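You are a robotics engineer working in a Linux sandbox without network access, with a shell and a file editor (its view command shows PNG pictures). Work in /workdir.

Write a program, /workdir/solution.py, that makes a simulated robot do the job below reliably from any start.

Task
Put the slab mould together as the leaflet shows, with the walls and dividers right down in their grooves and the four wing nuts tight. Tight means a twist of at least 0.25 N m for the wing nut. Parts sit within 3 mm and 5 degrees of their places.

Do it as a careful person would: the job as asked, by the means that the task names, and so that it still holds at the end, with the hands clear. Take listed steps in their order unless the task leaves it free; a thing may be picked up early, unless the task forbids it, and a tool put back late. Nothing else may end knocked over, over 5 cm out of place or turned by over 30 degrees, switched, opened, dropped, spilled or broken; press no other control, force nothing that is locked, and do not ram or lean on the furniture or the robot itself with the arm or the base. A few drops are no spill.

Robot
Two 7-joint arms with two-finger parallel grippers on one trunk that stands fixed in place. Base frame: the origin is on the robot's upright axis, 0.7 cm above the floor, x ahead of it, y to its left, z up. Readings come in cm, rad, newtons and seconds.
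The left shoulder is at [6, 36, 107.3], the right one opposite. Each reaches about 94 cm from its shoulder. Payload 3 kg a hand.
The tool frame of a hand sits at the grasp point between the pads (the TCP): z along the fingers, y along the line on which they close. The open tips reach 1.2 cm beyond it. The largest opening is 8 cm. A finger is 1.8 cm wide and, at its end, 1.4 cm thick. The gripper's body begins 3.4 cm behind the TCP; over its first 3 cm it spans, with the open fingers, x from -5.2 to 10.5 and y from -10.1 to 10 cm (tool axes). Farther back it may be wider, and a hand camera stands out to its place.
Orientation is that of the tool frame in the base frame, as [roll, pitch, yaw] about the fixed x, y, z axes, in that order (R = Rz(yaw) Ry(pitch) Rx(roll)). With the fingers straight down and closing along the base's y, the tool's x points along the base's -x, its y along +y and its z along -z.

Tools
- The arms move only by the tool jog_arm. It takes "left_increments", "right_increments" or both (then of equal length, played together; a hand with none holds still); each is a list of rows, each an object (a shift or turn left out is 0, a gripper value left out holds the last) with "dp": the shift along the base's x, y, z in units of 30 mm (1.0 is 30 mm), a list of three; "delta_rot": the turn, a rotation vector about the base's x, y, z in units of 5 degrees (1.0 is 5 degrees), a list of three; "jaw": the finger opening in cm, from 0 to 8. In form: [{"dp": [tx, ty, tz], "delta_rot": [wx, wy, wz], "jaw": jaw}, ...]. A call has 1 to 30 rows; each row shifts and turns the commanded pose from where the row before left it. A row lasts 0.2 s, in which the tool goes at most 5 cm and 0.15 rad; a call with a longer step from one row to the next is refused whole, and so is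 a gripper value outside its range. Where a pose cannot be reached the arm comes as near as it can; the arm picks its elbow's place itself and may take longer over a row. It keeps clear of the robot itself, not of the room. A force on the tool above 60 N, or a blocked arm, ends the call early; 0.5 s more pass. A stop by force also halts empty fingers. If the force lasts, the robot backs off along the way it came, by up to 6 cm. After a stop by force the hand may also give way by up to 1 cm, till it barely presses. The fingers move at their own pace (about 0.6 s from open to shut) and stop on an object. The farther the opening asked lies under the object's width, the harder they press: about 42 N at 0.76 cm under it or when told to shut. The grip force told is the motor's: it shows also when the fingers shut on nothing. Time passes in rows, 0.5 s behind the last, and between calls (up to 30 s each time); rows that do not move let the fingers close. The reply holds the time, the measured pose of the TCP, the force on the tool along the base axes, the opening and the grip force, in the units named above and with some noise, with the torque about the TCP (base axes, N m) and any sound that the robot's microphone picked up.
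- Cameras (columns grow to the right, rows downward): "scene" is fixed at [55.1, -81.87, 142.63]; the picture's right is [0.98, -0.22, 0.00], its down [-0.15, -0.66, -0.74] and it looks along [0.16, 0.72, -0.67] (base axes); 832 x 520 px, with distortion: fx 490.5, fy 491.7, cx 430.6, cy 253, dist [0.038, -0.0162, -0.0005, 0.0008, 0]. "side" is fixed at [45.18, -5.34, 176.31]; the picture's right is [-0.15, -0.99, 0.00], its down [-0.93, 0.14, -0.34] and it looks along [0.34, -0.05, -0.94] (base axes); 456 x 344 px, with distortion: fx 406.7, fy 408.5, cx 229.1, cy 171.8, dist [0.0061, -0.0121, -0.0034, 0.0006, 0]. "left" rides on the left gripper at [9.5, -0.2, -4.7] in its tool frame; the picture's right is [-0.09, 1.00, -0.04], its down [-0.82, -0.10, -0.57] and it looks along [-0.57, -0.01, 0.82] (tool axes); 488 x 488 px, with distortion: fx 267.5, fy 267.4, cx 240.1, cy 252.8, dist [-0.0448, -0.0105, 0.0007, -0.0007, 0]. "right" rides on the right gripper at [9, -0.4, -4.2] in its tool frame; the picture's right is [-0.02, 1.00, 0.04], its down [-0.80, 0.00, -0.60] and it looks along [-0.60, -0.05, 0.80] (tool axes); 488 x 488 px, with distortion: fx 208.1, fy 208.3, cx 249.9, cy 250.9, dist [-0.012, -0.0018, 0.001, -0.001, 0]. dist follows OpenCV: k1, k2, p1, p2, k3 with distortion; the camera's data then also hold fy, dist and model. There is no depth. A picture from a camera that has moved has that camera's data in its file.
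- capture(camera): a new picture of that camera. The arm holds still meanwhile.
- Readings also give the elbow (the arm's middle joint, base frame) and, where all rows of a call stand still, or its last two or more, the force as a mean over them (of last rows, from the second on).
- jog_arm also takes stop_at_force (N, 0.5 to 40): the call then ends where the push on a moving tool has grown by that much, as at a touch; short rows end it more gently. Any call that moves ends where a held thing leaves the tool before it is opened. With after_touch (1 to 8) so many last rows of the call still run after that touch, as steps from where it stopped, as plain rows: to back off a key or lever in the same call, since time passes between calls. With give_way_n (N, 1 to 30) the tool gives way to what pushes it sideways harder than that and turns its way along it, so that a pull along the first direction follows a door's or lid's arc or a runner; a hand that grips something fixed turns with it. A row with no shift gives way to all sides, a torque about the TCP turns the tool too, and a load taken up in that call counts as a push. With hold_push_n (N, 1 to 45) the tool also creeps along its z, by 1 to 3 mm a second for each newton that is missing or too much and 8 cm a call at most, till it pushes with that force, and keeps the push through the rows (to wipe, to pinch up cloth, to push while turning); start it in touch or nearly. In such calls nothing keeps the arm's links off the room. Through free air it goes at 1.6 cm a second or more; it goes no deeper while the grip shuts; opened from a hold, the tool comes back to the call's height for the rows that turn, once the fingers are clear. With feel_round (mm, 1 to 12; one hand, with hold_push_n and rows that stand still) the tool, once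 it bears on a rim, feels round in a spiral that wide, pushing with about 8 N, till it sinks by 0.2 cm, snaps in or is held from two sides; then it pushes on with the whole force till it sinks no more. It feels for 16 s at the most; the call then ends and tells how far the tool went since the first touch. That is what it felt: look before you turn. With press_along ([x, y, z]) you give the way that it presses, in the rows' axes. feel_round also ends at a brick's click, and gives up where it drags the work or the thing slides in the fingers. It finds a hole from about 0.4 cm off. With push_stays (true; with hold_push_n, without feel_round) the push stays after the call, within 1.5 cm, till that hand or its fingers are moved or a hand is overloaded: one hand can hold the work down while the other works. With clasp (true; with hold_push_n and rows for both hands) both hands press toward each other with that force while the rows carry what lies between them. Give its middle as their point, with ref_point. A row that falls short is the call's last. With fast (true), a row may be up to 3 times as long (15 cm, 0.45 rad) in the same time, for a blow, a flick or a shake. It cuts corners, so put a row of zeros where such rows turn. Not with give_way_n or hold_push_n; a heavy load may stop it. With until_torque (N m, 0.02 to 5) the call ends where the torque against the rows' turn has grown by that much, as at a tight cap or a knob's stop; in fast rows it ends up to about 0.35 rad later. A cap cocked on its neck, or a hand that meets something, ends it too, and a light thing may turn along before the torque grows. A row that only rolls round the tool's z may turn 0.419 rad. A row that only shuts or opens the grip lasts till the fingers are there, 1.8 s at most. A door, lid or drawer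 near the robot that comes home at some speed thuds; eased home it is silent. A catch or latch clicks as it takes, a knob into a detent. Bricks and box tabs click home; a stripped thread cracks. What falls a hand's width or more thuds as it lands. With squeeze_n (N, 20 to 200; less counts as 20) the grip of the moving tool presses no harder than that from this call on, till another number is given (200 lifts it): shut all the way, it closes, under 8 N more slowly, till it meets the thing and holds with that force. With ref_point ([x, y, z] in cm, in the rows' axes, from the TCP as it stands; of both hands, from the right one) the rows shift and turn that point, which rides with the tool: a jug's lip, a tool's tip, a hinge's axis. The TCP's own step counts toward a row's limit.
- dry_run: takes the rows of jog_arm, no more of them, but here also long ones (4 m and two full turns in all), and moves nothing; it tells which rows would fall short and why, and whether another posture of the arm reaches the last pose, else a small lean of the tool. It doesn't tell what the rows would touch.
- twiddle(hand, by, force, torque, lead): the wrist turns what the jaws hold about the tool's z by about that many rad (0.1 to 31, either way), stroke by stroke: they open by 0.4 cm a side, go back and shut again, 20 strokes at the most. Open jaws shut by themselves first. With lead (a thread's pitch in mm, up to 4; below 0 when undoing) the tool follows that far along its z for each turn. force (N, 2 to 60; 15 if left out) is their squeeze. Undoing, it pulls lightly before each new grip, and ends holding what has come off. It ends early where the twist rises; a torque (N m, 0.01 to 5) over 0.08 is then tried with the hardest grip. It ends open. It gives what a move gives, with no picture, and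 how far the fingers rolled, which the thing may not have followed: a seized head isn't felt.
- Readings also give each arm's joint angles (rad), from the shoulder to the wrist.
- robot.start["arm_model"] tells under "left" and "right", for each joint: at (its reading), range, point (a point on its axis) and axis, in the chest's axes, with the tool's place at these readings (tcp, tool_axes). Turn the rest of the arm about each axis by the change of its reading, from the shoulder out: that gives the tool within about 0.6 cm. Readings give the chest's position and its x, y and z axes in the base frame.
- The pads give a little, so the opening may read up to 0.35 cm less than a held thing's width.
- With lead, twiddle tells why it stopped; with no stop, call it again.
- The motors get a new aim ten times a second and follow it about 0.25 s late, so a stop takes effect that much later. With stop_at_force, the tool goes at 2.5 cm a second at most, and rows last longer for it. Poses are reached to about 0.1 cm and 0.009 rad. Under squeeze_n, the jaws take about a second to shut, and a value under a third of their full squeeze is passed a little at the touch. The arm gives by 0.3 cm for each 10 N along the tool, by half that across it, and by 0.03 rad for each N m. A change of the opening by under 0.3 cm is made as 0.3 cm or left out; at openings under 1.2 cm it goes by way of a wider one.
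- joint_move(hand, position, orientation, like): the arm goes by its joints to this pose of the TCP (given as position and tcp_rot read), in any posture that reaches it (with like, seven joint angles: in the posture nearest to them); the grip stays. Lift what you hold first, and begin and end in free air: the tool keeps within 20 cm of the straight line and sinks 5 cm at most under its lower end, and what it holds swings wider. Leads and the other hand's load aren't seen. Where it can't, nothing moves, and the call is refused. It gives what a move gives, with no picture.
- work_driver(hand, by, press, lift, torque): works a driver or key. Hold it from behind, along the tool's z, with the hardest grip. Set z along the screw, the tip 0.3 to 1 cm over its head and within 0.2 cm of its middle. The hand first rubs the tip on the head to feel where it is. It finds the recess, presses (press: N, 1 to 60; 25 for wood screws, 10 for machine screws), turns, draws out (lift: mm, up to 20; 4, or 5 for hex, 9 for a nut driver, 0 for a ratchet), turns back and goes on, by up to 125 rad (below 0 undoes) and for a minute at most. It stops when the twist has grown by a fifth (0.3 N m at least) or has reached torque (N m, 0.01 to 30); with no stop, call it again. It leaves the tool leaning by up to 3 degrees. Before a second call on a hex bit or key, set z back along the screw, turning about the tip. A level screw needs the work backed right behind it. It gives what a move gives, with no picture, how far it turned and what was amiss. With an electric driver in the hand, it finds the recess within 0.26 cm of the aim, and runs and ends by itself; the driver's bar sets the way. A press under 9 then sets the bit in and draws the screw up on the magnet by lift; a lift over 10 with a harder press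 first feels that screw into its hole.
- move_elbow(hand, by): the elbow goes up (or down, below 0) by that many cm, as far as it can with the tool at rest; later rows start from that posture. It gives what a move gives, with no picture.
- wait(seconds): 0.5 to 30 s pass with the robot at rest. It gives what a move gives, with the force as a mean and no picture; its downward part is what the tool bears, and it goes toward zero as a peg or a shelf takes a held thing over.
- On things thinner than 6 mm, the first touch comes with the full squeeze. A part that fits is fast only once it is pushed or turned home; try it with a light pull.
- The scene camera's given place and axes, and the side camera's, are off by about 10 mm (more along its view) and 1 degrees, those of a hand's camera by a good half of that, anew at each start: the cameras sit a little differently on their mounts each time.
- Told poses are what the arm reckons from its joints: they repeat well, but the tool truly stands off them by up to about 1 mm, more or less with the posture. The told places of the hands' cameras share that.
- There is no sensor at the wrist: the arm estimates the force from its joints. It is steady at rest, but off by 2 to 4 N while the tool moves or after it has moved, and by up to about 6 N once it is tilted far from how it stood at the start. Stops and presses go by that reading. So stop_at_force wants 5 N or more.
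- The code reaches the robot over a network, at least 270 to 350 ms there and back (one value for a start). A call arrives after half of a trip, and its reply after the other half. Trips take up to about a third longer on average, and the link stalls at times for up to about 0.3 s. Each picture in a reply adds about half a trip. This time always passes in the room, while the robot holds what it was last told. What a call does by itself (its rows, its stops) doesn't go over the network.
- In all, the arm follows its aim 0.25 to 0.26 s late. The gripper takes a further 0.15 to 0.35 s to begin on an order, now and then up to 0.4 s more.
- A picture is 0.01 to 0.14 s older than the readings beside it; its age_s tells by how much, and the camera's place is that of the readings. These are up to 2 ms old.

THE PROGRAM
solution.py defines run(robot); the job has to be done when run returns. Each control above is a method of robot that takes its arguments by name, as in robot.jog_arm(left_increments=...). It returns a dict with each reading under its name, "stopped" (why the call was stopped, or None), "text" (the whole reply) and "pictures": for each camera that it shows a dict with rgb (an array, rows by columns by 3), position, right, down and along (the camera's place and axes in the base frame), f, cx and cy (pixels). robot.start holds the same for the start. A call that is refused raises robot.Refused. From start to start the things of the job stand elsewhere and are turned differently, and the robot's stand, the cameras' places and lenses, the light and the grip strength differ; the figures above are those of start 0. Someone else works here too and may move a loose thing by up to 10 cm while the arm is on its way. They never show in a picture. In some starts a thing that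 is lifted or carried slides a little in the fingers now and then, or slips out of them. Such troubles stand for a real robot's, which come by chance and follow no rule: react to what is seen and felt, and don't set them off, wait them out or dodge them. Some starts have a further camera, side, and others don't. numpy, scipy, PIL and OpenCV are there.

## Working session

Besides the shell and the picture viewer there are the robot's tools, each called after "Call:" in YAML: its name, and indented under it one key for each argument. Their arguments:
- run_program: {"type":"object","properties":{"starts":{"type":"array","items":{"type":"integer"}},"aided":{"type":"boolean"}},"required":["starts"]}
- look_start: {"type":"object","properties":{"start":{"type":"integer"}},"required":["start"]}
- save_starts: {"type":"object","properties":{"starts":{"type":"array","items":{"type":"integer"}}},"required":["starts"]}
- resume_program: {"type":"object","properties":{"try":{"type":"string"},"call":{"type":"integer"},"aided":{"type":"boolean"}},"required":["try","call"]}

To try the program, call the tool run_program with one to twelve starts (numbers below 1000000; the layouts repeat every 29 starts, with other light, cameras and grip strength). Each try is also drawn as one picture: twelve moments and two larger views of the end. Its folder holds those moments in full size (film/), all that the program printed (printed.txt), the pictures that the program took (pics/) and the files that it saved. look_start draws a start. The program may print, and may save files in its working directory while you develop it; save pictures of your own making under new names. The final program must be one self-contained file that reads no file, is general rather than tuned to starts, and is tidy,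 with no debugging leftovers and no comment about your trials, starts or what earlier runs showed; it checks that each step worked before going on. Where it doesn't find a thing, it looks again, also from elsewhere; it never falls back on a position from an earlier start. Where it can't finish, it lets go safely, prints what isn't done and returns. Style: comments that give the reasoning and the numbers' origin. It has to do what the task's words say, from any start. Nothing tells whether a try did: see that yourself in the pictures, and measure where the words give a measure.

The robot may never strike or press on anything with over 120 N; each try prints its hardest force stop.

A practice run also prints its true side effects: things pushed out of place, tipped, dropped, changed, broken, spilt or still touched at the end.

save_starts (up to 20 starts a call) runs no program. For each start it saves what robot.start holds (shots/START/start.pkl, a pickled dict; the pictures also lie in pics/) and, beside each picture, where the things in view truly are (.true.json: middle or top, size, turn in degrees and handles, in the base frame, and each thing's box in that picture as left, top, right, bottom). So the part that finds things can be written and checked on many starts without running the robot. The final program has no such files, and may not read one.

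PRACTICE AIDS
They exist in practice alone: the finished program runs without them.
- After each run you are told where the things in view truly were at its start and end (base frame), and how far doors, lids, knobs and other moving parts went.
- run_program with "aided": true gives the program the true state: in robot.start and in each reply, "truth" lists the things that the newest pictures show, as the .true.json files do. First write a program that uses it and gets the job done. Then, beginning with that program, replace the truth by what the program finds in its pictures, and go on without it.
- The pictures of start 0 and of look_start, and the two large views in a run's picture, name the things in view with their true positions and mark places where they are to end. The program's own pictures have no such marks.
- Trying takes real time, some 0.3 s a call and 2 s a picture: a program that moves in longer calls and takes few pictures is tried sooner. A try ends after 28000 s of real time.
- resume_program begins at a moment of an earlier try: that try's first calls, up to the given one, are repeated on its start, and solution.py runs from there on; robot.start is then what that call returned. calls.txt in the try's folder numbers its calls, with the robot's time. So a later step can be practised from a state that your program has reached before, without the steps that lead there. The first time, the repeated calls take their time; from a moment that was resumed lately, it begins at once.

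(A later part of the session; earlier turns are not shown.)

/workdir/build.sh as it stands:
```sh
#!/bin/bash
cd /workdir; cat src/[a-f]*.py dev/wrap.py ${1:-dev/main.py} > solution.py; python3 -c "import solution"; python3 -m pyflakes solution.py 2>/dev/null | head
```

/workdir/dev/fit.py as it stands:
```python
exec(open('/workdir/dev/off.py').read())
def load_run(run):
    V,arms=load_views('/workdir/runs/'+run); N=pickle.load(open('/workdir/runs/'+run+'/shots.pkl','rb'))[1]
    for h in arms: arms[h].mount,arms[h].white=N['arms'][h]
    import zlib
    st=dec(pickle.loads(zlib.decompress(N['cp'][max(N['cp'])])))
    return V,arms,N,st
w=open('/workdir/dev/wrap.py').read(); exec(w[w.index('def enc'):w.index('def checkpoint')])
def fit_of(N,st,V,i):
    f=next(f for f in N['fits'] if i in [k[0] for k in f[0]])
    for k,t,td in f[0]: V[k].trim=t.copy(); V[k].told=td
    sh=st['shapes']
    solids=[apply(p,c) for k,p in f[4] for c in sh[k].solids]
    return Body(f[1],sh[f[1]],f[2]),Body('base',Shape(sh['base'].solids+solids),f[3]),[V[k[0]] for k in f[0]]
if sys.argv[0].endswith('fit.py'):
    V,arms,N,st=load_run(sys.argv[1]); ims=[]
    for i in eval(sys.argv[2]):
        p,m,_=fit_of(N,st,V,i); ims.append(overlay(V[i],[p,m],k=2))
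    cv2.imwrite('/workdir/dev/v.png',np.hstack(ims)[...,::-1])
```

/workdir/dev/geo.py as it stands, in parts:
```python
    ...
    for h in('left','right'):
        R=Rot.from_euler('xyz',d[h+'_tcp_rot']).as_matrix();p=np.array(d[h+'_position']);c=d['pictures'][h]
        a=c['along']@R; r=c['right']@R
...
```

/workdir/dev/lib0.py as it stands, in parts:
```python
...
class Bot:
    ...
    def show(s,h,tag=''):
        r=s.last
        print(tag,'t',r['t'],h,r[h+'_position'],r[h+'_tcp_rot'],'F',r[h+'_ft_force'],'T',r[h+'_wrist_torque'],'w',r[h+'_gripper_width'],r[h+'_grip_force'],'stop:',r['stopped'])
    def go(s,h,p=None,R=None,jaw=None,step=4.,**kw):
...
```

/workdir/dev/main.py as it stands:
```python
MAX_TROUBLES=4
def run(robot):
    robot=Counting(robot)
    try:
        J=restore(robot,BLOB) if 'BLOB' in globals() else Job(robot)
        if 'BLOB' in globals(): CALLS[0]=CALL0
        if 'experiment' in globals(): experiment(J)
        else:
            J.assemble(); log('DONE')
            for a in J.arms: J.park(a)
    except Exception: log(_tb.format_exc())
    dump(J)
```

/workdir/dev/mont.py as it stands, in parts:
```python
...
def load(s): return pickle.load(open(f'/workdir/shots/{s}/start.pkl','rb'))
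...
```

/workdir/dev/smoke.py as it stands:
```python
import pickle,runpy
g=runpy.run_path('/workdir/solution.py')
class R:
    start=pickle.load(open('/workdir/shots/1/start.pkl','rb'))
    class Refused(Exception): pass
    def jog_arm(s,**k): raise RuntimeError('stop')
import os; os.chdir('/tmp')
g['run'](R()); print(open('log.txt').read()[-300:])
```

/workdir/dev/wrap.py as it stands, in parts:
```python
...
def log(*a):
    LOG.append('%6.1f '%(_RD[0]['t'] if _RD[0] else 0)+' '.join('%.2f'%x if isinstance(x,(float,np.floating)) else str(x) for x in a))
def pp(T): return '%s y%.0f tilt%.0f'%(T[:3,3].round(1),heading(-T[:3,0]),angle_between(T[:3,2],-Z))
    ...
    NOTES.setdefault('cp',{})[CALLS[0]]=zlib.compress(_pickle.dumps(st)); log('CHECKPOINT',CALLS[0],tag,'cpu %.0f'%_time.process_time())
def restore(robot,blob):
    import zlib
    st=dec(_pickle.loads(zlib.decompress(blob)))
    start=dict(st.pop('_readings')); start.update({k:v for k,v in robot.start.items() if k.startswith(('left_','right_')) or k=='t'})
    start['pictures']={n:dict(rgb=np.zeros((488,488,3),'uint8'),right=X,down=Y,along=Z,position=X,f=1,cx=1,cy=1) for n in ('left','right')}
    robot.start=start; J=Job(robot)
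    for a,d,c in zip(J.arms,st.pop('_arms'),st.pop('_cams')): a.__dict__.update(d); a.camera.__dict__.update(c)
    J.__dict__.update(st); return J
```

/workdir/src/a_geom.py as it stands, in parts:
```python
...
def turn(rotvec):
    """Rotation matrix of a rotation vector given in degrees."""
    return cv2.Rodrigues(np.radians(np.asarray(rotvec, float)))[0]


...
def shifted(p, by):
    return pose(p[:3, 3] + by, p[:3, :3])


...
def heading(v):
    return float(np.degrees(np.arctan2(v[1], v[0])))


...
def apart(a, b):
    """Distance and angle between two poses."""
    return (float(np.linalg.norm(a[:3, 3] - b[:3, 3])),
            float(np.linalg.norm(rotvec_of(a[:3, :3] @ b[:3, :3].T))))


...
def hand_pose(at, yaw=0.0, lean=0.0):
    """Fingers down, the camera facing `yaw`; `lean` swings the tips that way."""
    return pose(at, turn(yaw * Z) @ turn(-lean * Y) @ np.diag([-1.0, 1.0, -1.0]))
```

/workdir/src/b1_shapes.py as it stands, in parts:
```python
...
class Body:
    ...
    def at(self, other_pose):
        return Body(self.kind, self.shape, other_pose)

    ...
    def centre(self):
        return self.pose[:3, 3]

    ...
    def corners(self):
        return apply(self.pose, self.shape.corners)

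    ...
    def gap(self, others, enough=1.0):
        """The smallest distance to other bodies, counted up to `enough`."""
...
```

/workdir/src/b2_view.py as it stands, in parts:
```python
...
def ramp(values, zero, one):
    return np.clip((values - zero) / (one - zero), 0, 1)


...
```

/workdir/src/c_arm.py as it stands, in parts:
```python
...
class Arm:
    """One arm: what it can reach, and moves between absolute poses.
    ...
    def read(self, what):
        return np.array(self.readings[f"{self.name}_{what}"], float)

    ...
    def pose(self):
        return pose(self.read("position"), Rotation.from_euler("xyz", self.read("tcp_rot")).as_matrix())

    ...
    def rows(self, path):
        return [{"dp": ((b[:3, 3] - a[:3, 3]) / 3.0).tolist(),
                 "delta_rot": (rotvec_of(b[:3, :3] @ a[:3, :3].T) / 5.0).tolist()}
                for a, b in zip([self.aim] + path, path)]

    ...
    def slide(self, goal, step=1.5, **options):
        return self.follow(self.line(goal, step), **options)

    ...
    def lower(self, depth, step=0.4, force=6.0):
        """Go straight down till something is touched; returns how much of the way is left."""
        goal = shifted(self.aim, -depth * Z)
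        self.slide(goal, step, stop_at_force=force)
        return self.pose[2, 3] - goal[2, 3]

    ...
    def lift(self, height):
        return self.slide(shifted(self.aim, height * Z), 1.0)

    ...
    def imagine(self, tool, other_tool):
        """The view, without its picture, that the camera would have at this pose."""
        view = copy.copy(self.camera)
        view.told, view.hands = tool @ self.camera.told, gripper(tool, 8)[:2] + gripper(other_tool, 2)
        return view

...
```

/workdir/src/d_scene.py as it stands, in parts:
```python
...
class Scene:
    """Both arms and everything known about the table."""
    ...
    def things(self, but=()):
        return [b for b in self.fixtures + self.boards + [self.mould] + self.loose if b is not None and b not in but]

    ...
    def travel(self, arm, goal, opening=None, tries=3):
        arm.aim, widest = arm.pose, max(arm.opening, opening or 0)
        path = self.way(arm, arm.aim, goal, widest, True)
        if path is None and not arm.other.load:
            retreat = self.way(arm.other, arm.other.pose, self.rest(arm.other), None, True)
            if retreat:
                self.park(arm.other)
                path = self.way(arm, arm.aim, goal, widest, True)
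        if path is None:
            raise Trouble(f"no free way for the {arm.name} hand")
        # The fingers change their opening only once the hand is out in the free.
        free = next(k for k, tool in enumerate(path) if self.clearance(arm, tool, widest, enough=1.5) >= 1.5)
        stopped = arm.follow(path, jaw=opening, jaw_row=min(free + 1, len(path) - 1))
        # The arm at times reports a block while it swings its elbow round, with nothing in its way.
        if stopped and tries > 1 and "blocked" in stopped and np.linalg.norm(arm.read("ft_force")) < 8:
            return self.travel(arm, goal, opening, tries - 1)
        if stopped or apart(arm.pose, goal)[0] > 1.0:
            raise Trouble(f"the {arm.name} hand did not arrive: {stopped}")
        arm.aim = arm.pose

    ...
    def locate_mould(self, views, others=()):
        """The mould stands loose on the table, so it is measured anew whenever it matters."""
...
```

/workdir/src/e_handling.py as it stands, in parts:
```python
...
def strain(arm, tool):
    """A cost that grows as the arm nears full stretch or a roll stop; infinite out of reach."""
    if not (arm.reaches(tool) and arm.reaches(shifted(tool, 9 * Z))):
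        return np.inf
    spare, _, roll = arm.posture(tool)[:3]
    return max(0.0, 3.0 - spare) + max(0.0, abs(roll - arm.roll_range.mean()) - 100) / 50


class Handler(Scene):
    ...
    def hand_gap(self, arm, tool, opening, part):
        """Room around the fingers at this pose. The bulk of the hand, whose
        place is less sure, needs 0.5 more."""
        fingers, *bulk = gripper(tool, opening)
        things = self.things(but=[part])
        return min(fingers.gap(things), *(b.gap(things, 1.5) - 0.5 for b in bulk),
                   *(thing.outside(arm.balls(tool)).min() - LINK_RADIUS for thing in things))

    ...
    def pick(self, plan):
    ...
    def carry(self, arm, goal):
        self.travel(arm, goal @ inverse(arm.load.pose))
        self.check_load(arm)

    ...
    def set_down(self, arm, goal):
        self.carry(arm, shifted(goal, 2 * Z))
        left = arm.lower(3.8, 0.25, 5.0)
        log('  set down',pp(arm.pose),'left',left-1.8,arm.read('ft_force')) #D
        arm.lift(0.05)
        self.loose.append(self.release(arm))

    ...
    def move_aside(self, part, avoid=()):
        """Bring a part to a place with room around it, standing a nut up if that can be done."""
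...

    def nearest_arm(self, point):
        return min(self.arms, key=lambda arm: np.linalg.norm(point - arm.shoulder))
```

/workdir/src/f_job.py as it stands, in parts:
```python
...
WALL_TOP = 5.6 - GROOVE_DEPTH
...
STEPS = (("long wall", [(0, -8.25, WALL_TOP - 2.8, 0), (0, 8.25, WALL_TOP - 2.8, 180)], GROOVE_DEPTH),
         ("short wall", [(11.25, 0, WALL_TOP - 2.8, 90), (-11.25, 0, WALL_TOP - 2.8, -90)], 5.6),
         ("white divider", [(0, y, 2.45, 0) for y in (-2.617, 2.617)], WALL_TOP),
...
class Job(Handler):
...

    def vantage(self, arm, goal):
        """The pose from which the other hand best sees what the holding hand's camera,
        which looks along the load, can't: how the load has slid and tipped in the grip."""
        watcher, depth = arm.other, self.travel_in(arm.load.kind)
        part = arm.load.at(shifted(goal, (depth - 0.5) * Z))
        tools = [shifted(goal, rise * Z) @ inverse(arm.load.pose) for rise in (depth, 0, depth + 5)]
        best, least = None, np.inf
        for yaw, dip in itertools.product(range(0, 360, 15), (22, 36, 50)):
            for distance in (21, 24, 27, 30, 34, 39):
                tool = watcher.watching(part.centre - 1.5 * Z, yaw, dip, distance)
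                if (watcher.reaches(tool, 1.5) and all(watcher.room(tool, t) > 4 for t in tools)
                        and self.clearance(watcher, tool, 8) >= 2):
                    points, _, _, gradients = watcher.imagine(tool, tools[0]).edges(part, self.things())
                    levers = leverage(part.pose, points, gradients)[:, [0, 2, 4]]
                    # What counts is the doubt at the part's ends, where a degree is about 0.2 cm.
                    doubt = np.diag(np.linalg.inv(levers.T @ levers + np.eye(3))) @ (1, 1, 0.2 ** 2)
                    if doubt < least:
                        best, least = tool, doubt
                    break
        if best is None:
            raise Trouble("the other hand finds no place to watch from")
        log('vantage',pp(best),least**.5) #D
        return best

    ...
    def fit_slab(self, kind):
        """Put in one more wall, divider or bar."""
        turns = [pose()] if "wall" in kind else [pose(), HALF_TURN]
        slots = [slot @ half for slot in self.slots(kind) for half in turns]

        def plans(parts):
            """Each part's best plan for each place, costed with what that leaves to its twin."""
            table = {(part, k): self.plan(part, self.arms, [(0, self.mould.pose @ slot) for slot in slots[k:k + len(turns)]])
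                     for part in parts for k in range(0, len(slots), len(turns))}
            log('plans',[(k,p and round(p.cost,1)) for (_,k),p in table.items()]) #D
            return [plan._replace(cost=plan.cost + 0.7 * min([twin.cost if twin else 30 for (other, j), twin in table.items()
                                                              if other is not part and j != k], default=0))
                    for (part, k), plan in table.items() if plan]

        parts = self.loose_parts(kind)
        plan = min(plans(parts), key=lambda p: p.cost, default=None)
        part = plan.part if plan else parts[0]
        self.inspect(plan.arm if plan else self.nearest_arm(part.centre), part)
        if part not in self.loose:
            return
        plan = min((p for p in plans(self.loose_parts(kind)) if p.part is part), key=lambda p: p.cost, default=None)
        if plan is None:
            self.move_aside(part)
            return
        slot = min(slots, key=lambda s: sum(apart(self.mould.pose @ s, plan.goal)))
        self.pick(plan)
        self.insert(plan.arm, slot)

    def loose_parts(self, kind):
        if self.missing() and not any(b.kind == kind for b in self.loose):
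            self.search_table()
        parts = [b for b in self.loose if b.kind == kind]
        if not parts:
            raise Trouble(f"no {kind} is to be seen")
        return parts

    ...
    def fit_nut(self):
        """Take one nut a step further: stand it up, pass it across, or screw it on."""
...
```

```bash
cd /workdir && python3 - <<'EOF'
s=open('src/e_handling.py').read()
s=s.replace('''    def nearest_arm(self, point):''','''    def shove(self, part):
        """Push a standing slab 3.5 along itself, so that its end juts out past a
        neighbour that stands too near for a finger. Returns whether there was a way to."""
        low, options = part.corners[:, 2].min(), []
        for arm, way, yaw, lean, aside in itertools.product(self.arms, (0, 180), (0, 90, 180, 270), (0, 20), (0, -0.5, 0.5, -1, 1)):
            frame = pose((*part.centre[:2], low), turn((heading(part.pose[:3, 0]) + way) * Z))
            half_depth, half_width = (1.5, 0.9) if yaw % 180 else (1.2, 1.4)   # of the shut fingertips
            start = frame @ hand_pose((-part.shape.size[0] / 2 - half_depth - 0.7, aside, 4.0), yaw, lean)
            push = frame[:3, 0] * 3.5
            tools = [shifted(start, share * push) for share in (0, 0.6, 1.2)]
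            if abs(aside) < half_width - 0.3 and all(self.hand_gap(arm, tool, 0, part) > 0.25 for tool in tools):
                hits = [b for b in self.things(but=[part]) if part.at(shifted(part.pose, push)).gap([b]) < 0.05]
                options.append((sum(strain(arm, tool) for tool in tools) + abs(aside) + 0.1 * lean
                                + sum(3 if b.kind == "wing nut" else np.inf for b in hits), arm, tools, push))
        cost, arm, tools, push = min(options, key=lambda o: o[0], default=(np.inf,) * 4)
        log('shove',part.kind,cost,cost<np.inf and pp(tools[0])) #D
        if cost == np.inf:
            return False
        self.travel(arm, shifted(tools[0], 5 * Z), 0)
        if arm.lower(5) < 0.3:
            arm.slide(tools[-1], 0.3, stop_at_force=10)
            part.pose = shifted(part.pose, push * ramp(apart(arm.pose, tools[0])[0], 0.7, 4.2))
            arm.slide(shifted(arm.aim, -0.2 * push))
        arm.lift(5)
        return True

    def nearest_arm(self, point):''')
open('src/e_handling.py','w').write(s)
s=open('src/f_job.py').read()
s=s.replace('''        if plan is None:
            self.move_aside(part)
            return
        slot = min(slots''','''        crowded = part.gap([b for b in self.loose if b is not part and b.kind != "wing nut"], 3) < 2
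        if crowded and kind != "clamp bar" and (plan is None or plan.cost > 12) and self.shove(part):
            return
        if plan is None:
            self.regrip(part)
            return
        slot = min(slots''')
s=s.replace('''    def loose_parts(self, kind):''','''    def regrip(self, part):
        """Where no one grip suits both the part and its place, put it down on the way.
        The mould's floor, or for a bar the walls' tops, is level and in both hands' reach."""
        height, yaws = (WALL_TOP, (90, 270)) if part.kind == "clamp bar" else (0, (0, 180, 20, 200, -20, 160))
        goals = [self.mould.pose @ pose((x, 0, height * part.shape.scale + part.shape.size[2] / 2), turn(yaw * Z))
                 for x in (0, -1.5, 1.5) for yaw in yaws]
        goals = [(0.1 * rank, goal) for rank, goal in enumerate(goals)
                 if part.at(shifted(goal, 0.6 * Z)).gap(self.things(but=[part])) > 0.5]
        plan = None if "divider" in part.kind else self.plan(part, self.arms, goals)
        if plan is None:
            self.move_aside(part)
        else:
            self.pick(plan)
            self.set_down(plan.arm, plan.goal)

    def loose_parts(self, kind):''')
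open('src/f_job.py','w').write(s)
EOF
./build.sh; python3 dev/smoke.py | tail -2
cat > /tmp/t5.py <<'EOF'
# offline exercise of the new code paths with a kinematic fake robot (no pictures)
exec(open('/workdir/dev/fit.py').read())
import zlib
V,arms,N,st=load_run('013_start16')
exec(w[w.index('def restore'):]); _pickle=pickle
class R:
    start={}
    class Refused(Exception): pass
J=restore(R(),N['cp'][155])
def send(s,rows,**o):
    T=s.pose
    for r in rows:
        T=pose(T[:3,3]+3*np.array(r.get('dp',[0,0,0])),turn(5*np.array(r.get('delta_rot',[0,0,0])))@T[:3,:3])
        if 'jaw' in r: s.readings[s.name+'_gripper_width']=max(r['jaw'],1.17)
    s.readings[s.name+'_position']=T[:3,3]; s.readings[s.name+'_tcp_rot']=Rotation.from_matrix(T[:3,:3]).as_euler('xyz')
Arm.send=send
def look(s):
    v=s.imagine(s.pose,s.other.pose); v.index=0; v.trim=np.zeros(6); return v
Arm.look=look
colour_share=lambda *a,**k:1.; edge_share=lambda *a:1.
Scene.update=lambda *a:0; hunt=lambda *a:0
J.shove([b for b in J.loose if b.kind=='short wall'][0])
J.regrip([b for b in J.loose if b.kind=='short wall'][0])
J.fit_slab('short wall')
EOF
python3 /tmp/t5.py 2>&1 | tail -30
```

```text
shove short wall 0.00 [73.8 13.5 77.7] y8 tilt0
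pick left short wall [85.7 15.2 77.9] y-172 tilt20 off [-1.2   -0.     1.496] open 2.56 cost 3.88
  there 1.00 opening 2.56
  left 0.00 grip 1.17 span 1.16 dz 0.00 [-0.5  0.5 -1.7]
  set down [61.8 -8.3 77.7] y-102 tilt20 left -1.80 [-0.5  0.5 -1.7]
plans [(0, np.float64(2.3)), (1, np.float64(2.4)), (0, np.float64(1.7)), (1, np.float64(1.7))]
slab fit [0. 0. 0.] 1.00
plans [(0, np.float64(2.3)), (1, np.float64(2.4)), (0, np.float64(1.7)), (1, np.float64(1.7))]
pick right short wall [62.1 -7.2 77.7] y78 tilt0 off [0.    0.    1.496] open 2.56 cost 3.33
  there 1.00 opening 2.56
  left 0.00 grip 1.17 span 1.16 dz 0.00 [-0.5  0.7 -0.2]
vantage [65.1  0.1 95.3] y-105 tilt44 0.05
Traceback (most recent call last):
  File "/tmp/t5.py", line 24, in <module>
    J.fit_slab('short wall')
    ~~~~~~~~~~^^^^^^^^^^^^^^
  File "/workdir/src/f_job.py", line 274, in fit_slab
    self.insert(plan.arm, slot)
    ~~~~~~~~~~~^^^^^^^^^^^^^^^^
  File "/workdir/src/f_job.py", line 196, in insert
    self.travel(arm.other, self.vantage(arm, self.mould.pose @ slot), 8)
    ~~~~~~~~~~~^^^^^^^^^^^^^^^^^^^^^^^^^^^^^^^^^^^^^^^^^^^^^^^^^^^^^^^^^
  File "/workdir/src/d_scene.py", line 62, in travel
    raise Trouble(f"no free way for the {arm.name} hand")
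Trouble: no free way for the left hand
```

```bash
cd /workdir && python3 - <<'EOF'
s=open('src/f_job.py').read()
s=s.replace('''        self.travel(arm.other, self.vantage(arm, self.mould.pose @ slot), 8)
        self.locate_mould([arm.other.look()])
        self.carry(arm, shifted(self.mould.pose @ slot, (depth + 1.5) * Z))
''','''        # Till the mould has been seen again the load stays above its studs.
        over_studs = self.shapes["base"].high[2] + 1.2 - arm.load.at(slot).corners[:, 2].min()
        vantage = self.vantage(arm, self.mould.pose @ slot, over_studs)
        if self.way(arm.other, arm.other.pose, vantage, 8, True):
            self.travel(arm.other, vantage, 8)
        self.carry(arm, shifted(self.mould.pose @ slot, over_studs * Z))
        self.travel(arm.other, vantage, 8)
''')
s=s.replace("def vantage(self, arm, goal):","def vantage(self, arm, goal, highest):").replace("(depth, 0, depth + 5)]","(depth, 0, highest + 1)]")
open('src/f_job.py','w').write(s)
s=open('src/d_scene.py').read()
s=s.replace("""        path = self.way(arm, arm.aim, goal, widest, True)
        if path is None and""","""        if np.all(np.less(apart(arm.aim, goal), (0.3, 1.5))) and (opening is None or abs(opening - arm.opening) < 0.1):
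            return
        path = self.way(arm, arm.aim, goal, widest, True)
        if path is None and""")
s=s.replace("""            return self.travel(arm, goal, opening, tries - 1)
        if stopped or""","""            self.travel(arm, goal, opening, tries - 1)
        elif stopped or""")
open('src/d_scene.py','w').write(s)
EOF
./build.sh; cat >> /tmp/t5.py <<'EOF'
log=lambda *a:0
t=time.time()
for k in ['short wall']+['white divider','blue divider','clamp bar']*2: J.fit_slab(k)
print(time.time()-t)
def log(*a): print(*a)
J.fit_nut()
EOF
python3 /tmp/t5.py 2>&1 | tail -32
```

```text
  left 0.00 grip 1.17 span 1.16 dz 0.00 [-0.5  0.5 -1.7]
  set down [61.8 -8.3 77.7] y-102 tilt20 left -1.80 [-0.5  0.5 -1.7]
plans [(0, np.float64(2.3)), (1, np.float64(2.4)), (0, np.float64(1.7)), (1, np.float64(1.7))]
slab fit [0. 0. 0.] 1.00
plans [(0, np.float64(2.3)), (1, np.float64(2.4)), (0, np.float64(1.7)), (1, np.float64(1.7))]
pick right short wall [62.1 -7.2 77.7] y78 tilt0 off [0.    0.    1.496] open 2.56 cost 3.33
  there 1.00 opening 2.56
  left 0.00 grip 1.17 span 1.16 dz 0.00 [-0.5  0.7 -0.2]
vantage [65.1  0.1 95.3] y-105 tilt44 0.05
mould [0. 0. 0.] 1.00
   in hand [0. 0. 0.] [0. 0. 0.] shares [1.0, 0.94] arms [0. 0. 0.] views [0, 0]
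  hover error [-0.     0.     2.767] [ 0.  0. -0.]
mould [0. 0. 0.] 1.00
   in hand [0. 0. 0.] [0. 0. 0.] shares [1.0, 0.94] arms [0. 0. 0.] views [0, 0]
  hover error [ 0.  0. -0.] [-0. -0. -0.]
mould [0. 0. 0.] 1.00
   in hand [0. 0. 0.] [0. 0. 0.] shares [1.0, 0.94] arms [0. 0. 0.] views [0, 0]
  entered [0.7 0.7] off [-0. -0.] [-0. -0. -0.] [-0.5  0.7 -0.2]
  pressed -0.70 [-0.5  0.7 -0.2]
mould [0. 0. 0.] 1.00
   in hand [0. 0. 0.] [0. 0. 0.] shares [1.0, 0.94] arms [0. 0. 0.] views [0, 0]
  SEATED short wall [0. 0. 0.] [0. 0. 0.]
Traceback (most recent call last):
  File "/tmp/t5.py", line 27, in <module>
    for k in ['short wall']+['white divider','blue divider','clamp bar']*2: J.fit_slab(k)
                                                                            ~~~~~~~~~~^^^
  File "/workdir/src/f_job.py", line 277, in fit_slab
    self.pick(plan)
    ~~~~~~~~~^^^^^^
  File "/workdir/src/e_handling.py", line 107, in pick
    raise Trouble(f"the fingers missed the {part.kind}")
Trouble: the fingers missed the white divider
```

```bash
cd /workdir && sed -i "s/max(r\['jaw'\],1.17)/max(r['jaw'],W[0])/; s/^Arm.send=send/Arm.send=send; W=[1.17]; _p=Handler.pick\ndef pk(s,p): W[0]=span(p.part,p.grasp); _p(s,p)\nHandler.pick=pk/" /tmp/t5.py; python3 /tmp/t5.py 2>&1 | tail -22 | cut -c1-150; sed -i 's/MAX_TROUBLES=4/MAX_TROUBLES=6/' dev/main.py; ./build.sh
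```

```text
  SEATED short wall [0. 0. 0.] [0. 0. 0.]
64.30912470817566
nut fit -8.894551 False
pick left wing nut [70.1 19.4 75.3] y-83 tilt0 off [0.    0.    0.389] open 2.844473022258023 cost 1.7142857142857144
  there 1.0 opening 2.844473022258023
  left 0.0 grip 1.4444730222580229 span 1.4444730222580229 dz 0.0 [-0.5  0.5 -1.7]
mould [0. 0. 0.] 1.0
  on stud -0.7000000000000028 [-0.5  0.5 -1.7]
  turned -0.7000000000000028 [-0.5  0.5 -1.7] [-0.13 -0.22 -0.04] 1.4444730222580229
  pulled 0.5999999999999943 [-0.5  0.5 -1.7] 1.4444730222580229
  on stud -0.7000000000000028 [-0.5  0.5 -1.7]
Traceback (most recent call last):
  File "/tmp/t5.py", line 32, in <module>
    J.fit_nut()
    ~~~~~~~~~^^
  File "/workdir/src/f_job.py", line 407, in fit_nut
    self.start_nut(arm, slot)
    ~~~~~~~~~~~~~~^^^^^^^^^^^
  File "/workdir/src/f_job.py", line 343, in start_nut
    log('  felt',arm.pose[:3,3]-over_stud(0)[:3,3],arm.readings['text'][:400]) #D
                                                   ~~~~~~~~~~~~^^^^^^^^
KeyError: 'text'
```

Call:
run_program:
  starts: [1,16,2,5,8,9,11,15]

```text
start 1: the program ran to its end; ended at 1418 s after 616 calls; force stops 0; side effects: slab bar0 is still touched; picture: runs/014_start1/film.png
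truly, at the start (base frame, cm): slab mould base middle [73.9, -12.9, 79.2], turned 0.0 degrees; long mould wall middle [76.7, 29.0, 78.1], turned 173.0 degrees; short mould wall middle [81.1, 18.5, 78.1], turned 173.0 degrees; long white divider middle [70.3, -29.8, 77.8], turned 179.0 degrees; short blue divider middle [68.6, -38.6, 77.8], turned -173.0 degrees; clamp bar middle [70.0, -45.4, 76.1], turned 179.0 degrees; long mould wall middle [76.2, 24.3, 78.1], turned 173.0 degrees; short mould wall middle [80.6, 13.8, 78.1], turned -7.0 degrees; long white divider middle [68.1, -33.9, 77.8], turned 164.0 degrees; short blue divider middle [70.1, -41.7, 77.8], turned 179.0 degrees; clamp bar middle [70.0, -49.6, 76.1], turned 179.0 degrees; wing nut middle [68.8, 19.1, 76.5], turned 9.0 degrees; wing nut middle [68.7, 13.6, 76.5], turned 156.0 degrees; wing nut middle [62.1, 19.1, 76.2], turned -25.0 degrees; wing nut middle [62.4, 14.9, 76.5], turned -179.0 degrees; wall board middle [75.8, 21.5, 75.8], turned -97.0 degrees
truly, at the end (base frame, cm): slab mould base middle [66.4, 1.4, 79.2], turned -7.0 degrees; long mould wall middle [67.3, 9.1, 79.0], turned 173.0 degrees; short mould wall middle [76.9, 0.2, 79.0], turned 83.0 degrees; long white divider middle [66.1, -1.0, 79.2], turned 173.0 degrees; short blue divider middle [69.8, 1.0, 79.2], turned -97.0 degrees; clamp bar middle [55.9, 2.7, 82.2], turned -97.0 degrees; long mould wall middle [65.5, -6.3, 79.0], turned -7.0 degrees; short mould wall middle [55.8, 2.7, 79.0], turned -97.0 degrees; long white divider middle [66.7, 3.9, 79.2], turned 173.0 degrees; short blue divider middle [63.0, 1.8, 79.2], turned -97.0 degrees; clamp bar middle [76.9, 0.2, 82.2], turned -97.0 degrees; wing nut middle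 [54.8, -6.9, 84.0], turned 26.0 degrees; wing nut middle [68.7, 13.7, 76.5], turned 156.0 degrees; wing nut middle [62.3, 19.1, 76.2], turned -25.0 degrees; wing nut middle [62.4, 15.0, 76.5], turned -179.0 degrees; wall board middle [75.8, 21.6, 75.8], turned -97.0 degrees
Trying again: the nut does not get tight
Trying again: the fingers met something above the wing nut
Trying again: the fingers met something above the wing nut
Trying again: the fingers met something above the wing nut
Trying again: the fingers met something above the wing nut
Trying again: the fingers met something above the wing nut
Trying again: the fingers met something above the wing nut

start 16: the program ran to its end; ended at 1519 s after 663 calls; force stops 0; side effects: slab bar1 is still touched; picture: runs/014_start16/film.png
truly, at the start (base frame, cm): slab mould base middle [73.0, -9.1, 77.7], turned 78.0 degrees; long mould wall middle [75.6, 28.8, 76.6], turned -172.0 degrees; short mould wall middle [82.8, 19.6, 76.6], turned -172.0 degrees; long white divider middle [71.8, -28.8, 76.2], turned 160.0 degrees; short blue divider middle [67.8, -38.4, 76.2], turned 160.0 degrees; clamp bar middle [66.0, -44.8, 74.5], turned -17.0 degrees; long mould wall middle [76.3, 24.0, 76.6], turned -172.0 degrees; short mould wall middle [83.4, 14.9, 76.6], turned 8.0 degrees; long white divider middle [70.2, -34.5, 76.2], turned -6.0 degrees; short blue divider middle [67.1, -40.6, 76.2], turned 156.0 degrees; clamp bar middle [64.5, -50.3, 74.5], turned 162.0 degrees; wing nut middle [70.1, 19.3, 74.9], turned -83.0 degrees; wing nut middle [67.7, 10.6, 74.6], turned 121.0 degrees; wing nut middle [67.3, 15.1, 74.9], turned 13.0 degrees; wing nut middle [60.0, 13.7, 73.8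], turned 177.0 degrees; wall board middle [76.7, 21.2, 74.2], turned -82.0 degrees
truly, at the end (base frame, cm): slab mould base middle [61.1, -3.9, 77.7], turned 66.0 degrees; long mould wall middle [68.4, -7.1, 77.4], turned 66.0 degrees; short mould wall middle [65.5, 6.1, 77.4], turned 156.0 degrees; long white divider middle [63.4, -4.8, 77.7], turned -114.0 degrees; short blue divider middle [59.8, -6.9, 77.7], turned 156.0 degrees; clamp bar middle [57.1, -12.4, 81.9], turned -15.0 degrees; long mould wall middle [53.8, -0.6, 77.4], turned -114.0 degrees; short mould wall middle [56.7, -13.7, 77.4], turned -24.0 degrees; long white divider middle [58.9, -2.8, 77.7], turned 66.0 degrees; short blue divider middle [62.6, -0.6, 77.7], turned 156.0 degrees; clamp bar middle [65.5, 6.0, 80.8], turned 156.0 degrees; wing nut middle [67.7, 12.3, 74.6], turned 117.0 degrees; wing nut middle [47.7, -9.8, 82.3], turned -21.0 degrees; wing nut middle [60.0, 13.7, 73.8], turned 177.0 degrees; wall board middle [77.4, 22.4, 74.2], turned -86.0 degrees; divider board middle [67.3, -39.9, 74.2], turned -110.0 degrees
Trying again: the white divider is not in its place
Trying again: the white divider does not go in
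Trying again: the right hand did not arrive: None
Trying again: the wing nut has moved
Trying again: the nut does not get tight
Trying again: the wing nut has moved
Trying again: the fingers met something above the wing nut

start 2: the program ran to its end; ended at 1845 s after 777 calls; force stops 2, the hardest at 64 N; side effects: none; picture: runs/014_start2/film.png
truly, at the start (base frame, cm): slab mould base middle [74.9, -2.9, 79.5], turned -89.0 degrees; long mould wall middle [77.3, 34.9, 78.4], turned -178.0 degrees; short mould wall middle [83.5, 24.9, 78.4], turned -178.0 degrees; long white divider middle [76.6, -24.8, 78.1], turned -176.0 degrees; short blue divider middle [79.0, -30.6, 78.1], turned -5.0 degrees; clamp bar middle [76.1, -40.2, 76.3], turned 172.0 degrees; long mould wall middle [77.5, 30.0, 78.4], turned -178.0 degrees; short mould wall middle [83.7, 20.1, 78.4], turned 2.0 degrees; long white divider middle [77.8, -28.3, 78.1], turned 1.0 degrees; short blue divider middle [76.7, -36.3, 78.1], turned 172.0 degrees; clamp bar middle [76.4, -44.3, 76.3], turned 175.0 degrees; wing nut middle [72.9, 23.1, 76.7], turned 116.0 degrees; wing nut middle [73.3, 14.8, 75.6], turned 105.0 degrees; wing nut middle [65.4, 23.9, 76.7], turned -172.0 degrees; wing nut middle [66.8, 17.9, 76.7], turned -144.0 degrees; wall board middle [77.6, 27.1, 76.0], turned -88.0 degrees
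truly, at the end (base frame, cm): slab mould base middle [68.0, -5.7, 79.5], turned -99.0 degrees; long mould wall middle [76.4, -7.1, 79.3], turned 81.0 degrees; short mould wall middle [69.7, 5.1, 79.3], turned 171.0 degrees; long white divider middle [70.4, -6.2, 79.5], turned -99.0 degrees; short blue divider middle [68.5, -2.3, 79.5], turned -9.0 degrees; clamp bar middle [66.2, -16.6, 83.3], turned 171.0 degrees; long mould wall middle [60.1, -4.4, 79.3], turned -99.0 degrees; short mould wall middle [66.2, -16.5, 79.3], turned -9.0 degrees; long white divider middle [65.5, -5.4, 79.5], turned 81.0 degrees; short blue divider middle [67.4, -9.2, 79.5], turned 171.0 degrees; clamp bar middle [69.8, 5.0, 83.8], turned 171.0 degrees; wing nut middle [56.4, -14.9, 84.2], turned -87.0 degrees; wing nut middle [74.3, 15.2, 75.6], turned 94.0 degrees; wing nut middle [83.8, 1.2, 75.9], turned -165.0 degrees; wing nut middle [79.6, 3.4, 84.3], turned 25.0 degrees; wall board middle [78.2, 27.6, 76.0], turned -88.0 degrees
Trying again: the left hand did not arrive: stopped in row 6 (left hand): the held thing left the tool; the commanded pose is now the measured one
Trying again: the wing nut has moved
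Trying again: the fingers missed the wing nut
Trying again: the wing nut has moved
Trying again: the nut does not get tight
Trying again: found no way to move the wing nut
Trying again: found no way to move the wing nut

start 5: the program ran to its end; ended at 223 s after 93 calls; force stops 0; side effects: none; picture: runs/014_start5/film.png
truly, at the start (base frame, cm): slab mould base middle [75.2, -1.2, 77.6], turned -78.0 degrees; long mould wall middle [70.7, 37.2, 76.5], turned 177.0 degrees; short mould wall middle [75.8, 27.3, 76.5], turned 177.0 degrees; long white divider middle [74.4, -22.4, 76.2], turned -161.0 degrees; short blue divider middle [76.9, -29.8, 76.2], turned -161.0 degrees; clamp bar middle [77.8, -37.1, 74.5], turned -162.0 degrees; long mould wall middle [70.5, 32.6, 76.5], turned 177.0 degrees; short mould wall middle [75.5, 22.7, 76.5], turned -3.0 degrees; long white divider middle [74.8, -28.1, 76.2], turned -160.0 degrees; short blue divider middle [77.7, -32.4, 76.2], turned -162.0 degrees; clamp bar middle [79.3, -40.9, 74.5], turned -165.0 degrees; wing nut middle [64.0, 25.2, 74.9], turned -62.0 degrees; wing nut middle [65.6, 17.6, 73.9], turned -145.0 degrees; wing nut middle [52.6, 24.3, 73.9], turned -55.0 degrees; wing nut middle [56.1, 16.5, 73.9], turned -156.0 degrees; wall board middle [70.3, 29.9, 74.2], turned -93.0 degrees
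truly, at the end (base frame, cm): slab mould base middle [75.2, -1.2, 77.6], turned -78.0 degrees; long mould wall middle [70.7, 37.2, 76.5], turned 177.0 degrees; short mould wall middle [75.8, 27.3, 76.5], turned 177.0 degrees; long white divider middle [74.4, -22.4, 76.2], turned -161.0 degrees; short blue divider middle [76.9, -29.8, 76.2], turned -161.0 degrees; clamp bar middle [77.8, -37.1, 74.5], turned -162.0 degrees; long mould wall middle [70.5, 32.6, 76.5], turned 177.0 degrees; short mould wall middle [75.5, 22.7, 76.5], turned -3.0 degrees; long white divider middle [74.8, -28.1, 76.2], turned -160.0 degrees; short blue divider middle [77.7, -32.4, 76.2], turned -162.0 degrees; clamp bar middle [79.3, -40.9, 74.5], turned -165.0 degrees; wing nut middle [64.0, 25.2, 74.9], turned -62.0 degrees; wing nut middle [65.6, 17.6, 73.9], turned -145.0 degrees; wing nut middle [52.6, 24.3, 73.9], turned -55.0 degrees; wing nut middle [56.1, 16.5, 73.9], turned -156.0 degrees; wall board middle [70.3, 29.9, 74.2], turned -93.0 degrees
Trying again: the left hand did not arrive: stopped in row 6 (left hand): the arm was blocked (forearm on something outside); the commanded pose is now the measured one
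Trying again: the left hand did not arrive: stopped in row 6 (left hand): the arm was blocked (forearm on something outside); the commanded pose is now the measured one
Trying again: the left hand did not arrive: stopped in row 4 (left hand): the arm was blocked; the commanded pose is now the measured one

start 8: the program ran to its end; ended at 995 s after 416 calls; force stops 0; side effects: slab cross1 is still touched; pressed on wally- with the arm or base; picture: runs/014_start8/film.png
truly, at the start (base frame, cm): slab mould base middle [74.1, 7.3, 78.3], turned 98.0 degrees; long mould wall middle [73.1, 46.9, 77.2], turned -173.0 degrees; short mould wall middle [79.9, 37.7, 77.2], turned -173.0 degrees; long white divider middle [74.3, -13.5, 76.9], turned -172.0 degrees; short blue divider middle [74.3, -22.7, 76.9], turned -2.0 degrees; clamp bar middle [76.1, -28.8, 75.2], turned 177.0 degrees; long mould wall middle [73.6, 42.2, 77.2], turned -173.0 degrees; short mould wall middle [80.5, 33.0, 77.2], turned 7.0 degrees; long white divider middle [75.1, -17.6, 76.9], turned 177.0 degrees; short blue divider middle [74.7, -25.6, 76.9], turned 177.0 degrees; clamp bar middle [75.0, -33.2, 75.2], turned 175.0 degrees; wing nut middle [68.8, 37.7, 75.6], turned -47.0 degrees; wing nut middle [67.9, 31.5, 75.6], turned -3.0 degrees; wing nut middle [57.2, 37.3, 74.5], turned -164.0 degrees; wing nut middle [58.8, 30.2, 74.5], turned 155.0 degrees; wall board middle [74.0, 39.4, 74.9], turned -83.0 degrees
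truly, at the end (base frame, cm): slab mould base middle [63.4, 7.3, 78.3], turned 97.0 degrees; long mould wall middle [71.2, 8.3, 78.1], turned 97.0 degrees; short mould wall middle [62.0, 18.0, 78.1], turned -172.0 degrees; long white divider middle [60.9, 7.0, 78.3], turned -82.0 degrees; short blue divider middle [63.9, 3.9, 78.3], turned 7.0 degrees; clamp bar middle [76.1, -28.3, 75.2], turned 177.0 degrees; long mould wall middle [55.5, 6.2, 78.1], turned -83.0 degrees; short mould wall middle [64.8, -3.4, 78.1], turned 8.0 degrees; long white divider middle [65.9, 7.6, 78.3], turned -82.0 degrees; short blue divider middle [74.8, -24.9, 76.9], turned 176.0 degrees; clamp bar middle [75.0, -32.7, 75.2], turned 174.0 degrees; wing nut middle [68.8, 37.6, 75.6], turned -47.0 degrees; wing nut middle [67.9, 31.4, 75.6], turned -3.0 degrees; wing nut middle [57.1, 37.6, 74.4], turned -162.0 degrees; wing nut middle [58.8, 30.2, 74.5], turned 155.0 degrees; divider board middle [74.9, -22.5, 74.9], turned -94.0 degrees
Trying again: the left hand did not arrive: stopped in row 4 (left hand): the arm was blocked (forearm on something outside); the commanded pose is now the measured one
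Trying again: the left hand did not arrive: stopped in row 4 (left hand): the arm was blocked; the commanded pose is now the measured one
Trying again: the left hand did not arrive: stopped in row 4 (left hand): the arm was blocked; the commanded pose is now the measured one
Trying again: the left hand did not arrive: stopped in row 4 (left hand): the arm was blocked (forearm on something outside); the commanded pose is now the measured one
Trying again: the left hand did not arrive: stopped in row 5 (left hand): the arm was blocked; the commanded pose is now the measured one
Trying again: the left hand did not arrive: stopped in row 4 (left hand): the arm was blocked (forearm on something outside); the commanded pose is now the measured one
Trying again: the left hand did not arrive: stopped in row 5 (left hand): the arm was blocked; the commanded pose is now the measured one

start 9: the program ran to its end; ended at 822 s after 301 calls; force stops 0; side effects: none; picture: runs/014_start9/film.png
truly, at the start (base frame, cm): slab mould base middle [77.8, 0.1, 79.5], turned -90.0 degrees; long mould wall middle [79.2, 39.7, 78.4], turned 179.0 degrees; short mould wall middle [86.2, 27.6, 78.4], turned -179.0 degrees; long white divider middle [70.6, -18.3, 78.1], turned 164.0 degrees; short blue divider middle [72.4, -27.2, 78.1], turned 174.0 degrees; clamp bar middle [72.8, -34.9, 76.4], turned 169.0 degrees; long mould wall middle [79.1, 35.0, 78.4], turned 179.0 degrees; short mould wall middle [84.6, 24.9, 78.4], turned -1.0 degrees; long white divider middle [72.9, -23.2, 78.1], turned 174.0 degrees; short blue divider middle [70.7, -29.2, 78.1], turned 176.0 degrees; clamp bar middle [71.1, -39.1, 76.4], turned 174.0 degrees; wing nut middle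 [71.3, 28.9, 76.7], turned -141.0 degrees; wing nut middle [71.7, 21.3, 75.7], turned -85.0 degrees; wing nut middle [63.0, 33.5, 75.7], turned -8.0 degrees; wing nut middle [61.5, 23.3, 75.7], turned 157.0 degrees; divider board middle [72.3, -28.7, 76.0], turned -96.0 degrees
truly, at the end (base frame, cm): slab mould base middle [68.0, 2.0, 79.5], turned -91.0 degrees; long mould wall middle [75.9, 1.9, 79.3], turned 89.0 degrees; short mould wall middle [97.3, 27.5, 78.2], turned 180.0 degrees; long white divider middle [70.6, -18.3, 78.1], turned 164.0 degrees; short blue divider middle [72.4, -27.2, 78.1], turned 174.0 degrees; clamp bar middle [72.8, -34.9, 76.4], turned 169.0 degrees; long mould wall middle [60.1, 2.1, 79.3], turned -91.0 degrees; short mould wall middle [98.8, 24.6, 78.1], turned -1.0 degrees; long white divider middle [72.9, -23.2, 78.1], turned 174.0 degrees; short blue divider middle [70.7, -29.2, 78.1], turned 176.0 degrees; clamp bar middle [71.1, -39.1, 76.4], turned 174.0 degrees; wing nut middle [71.3, 28.9, 76.7], turned -141.0 degrees; wing nut middle [71.7, 21.3, 75.7], turned -85.0 degrees; wing nut middle [63.0, 33.5, 75.7], turned -8.0 degrees; wing nut middle [61.5, 23.3, 75.7], turned 157.0 degrees; wall board middle [79.0, 32.1, 76.0], turned -91.0 degrees
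Trying again: the fingers met something above the short wall
Trying again: found no way to move the short wall
Trying again: found no way to move the short wall
Trying again: found no way to move the short wall
Trying again: found no way to move the short wall
Trying again: found no way to move the short wall
Trying again: found no way to move the short wall

start 11: the program ran to its end; ended at 1784 s after 749 calls; force stops 0; side effects: none; picture: runs/014_start11/film.png
truly, at the start (base frame, cm): slab mould base middle [81.6, 3.6, 79.5], turned -86.0 degrees; long mould wall middle [75.4, 39.4, 78.4], turned -172.0 degrees; short mould wall middle [82.4, 30.4, 78.4], turned -172.0 degrees; long white divider middle [81.8, -19.0, 78.0], turned 169.0 degrees; short blue divider middle [82.6, -26.7, 78.0], turned 161.0 degrees; clamp bar middle [78.1, -36.8, 76.3], turned 167.0 degrees; long mould wall middle [76.1, 34.8, 78.4], turned -172.0 degrees; short mould wall middle [83.1, 25.8, 78.4], turned 8.0 degrees; long white divider middle [79.6, -23.3, 78.0], turned 161.0 degrees; short blue divider middle [79.6, -32.6, 78.0], turned 168.0 degrees; clamp bar middle [77.9, -40.3, 76.3], turned 168.0 degrees; wing nut middle [69.4, 30.8, 76.7], turned -27.0 degrees; wing nut middle [72.0, 25.6, 76.7], turned -96.0 degrees; wing nut middle [63.1, 25.7, 76.4], turned 161.0 degrees; wing nut middle [61.7, 21.5, 75.7], turned 172.0 degrees; divider board middle [80.1, -30.2, 76.0], turned -102.0 degrees
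truly, at the end (base frame, cm): slab mould base middle [67.9, -1.9, 79.5], turned -96.0 degrees; long mould wall middle [75.6, -2.6, 79.2], turned 84.0 degrees; short mould wall middle [68.9, 8.7, 79.2], turned 174.0 degrees; long white divider middle [70.3, -2.0, 79.5], turned -96.0 degrees; short blue divider middle [68.2, 1.6, 79.5], turned 174.0 degrees; clamp bar middle [66.9, -12.4, 82.5], turned 174.0 degrees; long mould wall middle [60.2, -1.0, 79.2], turned -96.0 degrees; short mould wall middle [66.9, -12.4, 79.2], turned -6.0 degrees; long white divider middle [65.5, -1.5, 79.5], turned -96.0 degrees; short blue divider middle [67.6, -5.2, 79.5], turned 174.0 degrees; clamp bar middle [69.1, 8.6, 83.3], turned 174.0 degrees; wing nut middle [78.7, 7.7, 84.0], turned -166.0 degrees; wing nut middle [57.2, -11.4, 84.1], turned 61.0 degrees; wing nut middle [63.2, 26.0, 76.3], turned 164.0 degrees; wing nut middle [61.7, 21.5, 75.7], turned 172.0 degrees; wall board middle [76.5, 32.0, 76.0], turned -82.0 degrees
Trying again: the left hand did not arrive: stopped in row 5 (left hand): the arm was blocked (forearm on something outside); the commanded pose is now the measured one
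Trying again: the left hand did not arrive: stopped in row 7 (left hand): the arm was blocked (forearm on something outside); the commanded pose is now the measured one
Trying again: the left hand did not arrive: stopped in row 4 (left hand): the held thing left the tool; the commanded pose is now the measured one
Trying again: the nut does not get tight
Trying again: the left hand did not arrive: stopped in row 6 (left hand): the arm was blocked (forearm on something outside); the commanded pose is now the measured one
Trying again: found no way to move the wing nut
Trying again: found no way to move the wing nut

start 15: the program ran to its end; ended at 1725 s after 738 calls; force stops 0; side effects: none; picture: runs/014_start15/film.png
truly, at the start (base frame, cm): slab mould base middle [77.9, 7.6, 78.7], turned -91.0 degrees; long mould wall middle [72.9, 45.7, 77.5], turned -171.0 degrees; short mould wall middle [80.6, 36.2, 77.5], turned -171.0 degrees; long white divider middle [76.6, -13.8, 77.2], turned 157.0 degrees; short blue divider middle [75.9, -24.5, 77.2], turned 165.0 degrees; clamp bar middle [74.3, -31.0, 75.4], turned 165.0 degrees; long mould wall middle [73.7, 40.7, 77.5], turned -171.0 degrees; short mould wall middle [81.4, 31.2, 77.5], turned 9.0 degrees; long white divider middle [77.0, -18.7, 77.2], turned 168.0 degrees; short blue divider middle [75.2, -27.0, 77.2], turned 168.0 degrees; clamp bar middle [73.4, -35.3, 75.4], turned 168.0 degrees; wing nut middle [70.7, 33.6, 75.8], turned 95.0 degrees; wing nut middle [67.6, 29.3, 75.8], turned -178.0 degrees; wing nut middle [60.5, 31.9, 75.8], turned -107.0 degrees; wing nut middle [67.0, 25.9, 75.5], turned -6.0 degrees; wall board middle [74.2, 37.7, 75.0], turned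 -81.0 degrees
truly, at the end (base frame, cm): slab mould base middle [66.1, 3.7, 78.7], turned -103.0 degrees; long mould wall middle [74.8, 1.7, 78.5], turned 77.0 degrees; short mould wall middle [68.6, 14.8, 78.5], turned 167.0 degrees; long white divider middle [68.7, 3.1, 78.7], turned 77.0 degrees; short blue divider middle [66.9, 7.2, 78.7], turned 168.0 degrees; clamp bar middle [68.6, 14.7, 82.0], turned -12.0 degrees; long mould wall middle [58.0, 5.5, 78.5], turned -103.0 degrees; short mould wall middle [63.6, -7.5, 78.5], turned -13.0 degrees; long white divider middle [63.6, 4.2, 78.7], turned -103.0 degrees; short blue divider middle [65.4, 0.1, 78.7], turned 167.0 degrees; clamp bar middle [59.3, 3.4, 82.6], turned -124.0 degrees; wing nut middle [78.8, 12.5, 83.8], turned -157.0 degrees; wing nut middle [68.9, 29.3, 75.8], turned -178.0 degrees; wing nut middle [53.4, -5.2, 83.5], turned -23.0 degrees; wing nut middle [68.4, 25.9, 75.5], turned -7.0 degrees; wall board middle [75.5, 37.7, 75.0], turned -80.0 degrees
Trying again: the right hand did not arrive: stopped in row 4 (right hand): the held thing left the tool; the commanded pose is now the measured one
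Trying again: the right hand did not arrive: stopped in row 14 (right hand): the held thing left the tool; the commanded pose is now the measured one
Trying again: the nut does not get tight
Trying again: found no way to move the wing nut
Trying again: found no way to move the wing nut
Trying again: found no way to move the wing nut
Trying again: found no way to move the wing nut
```

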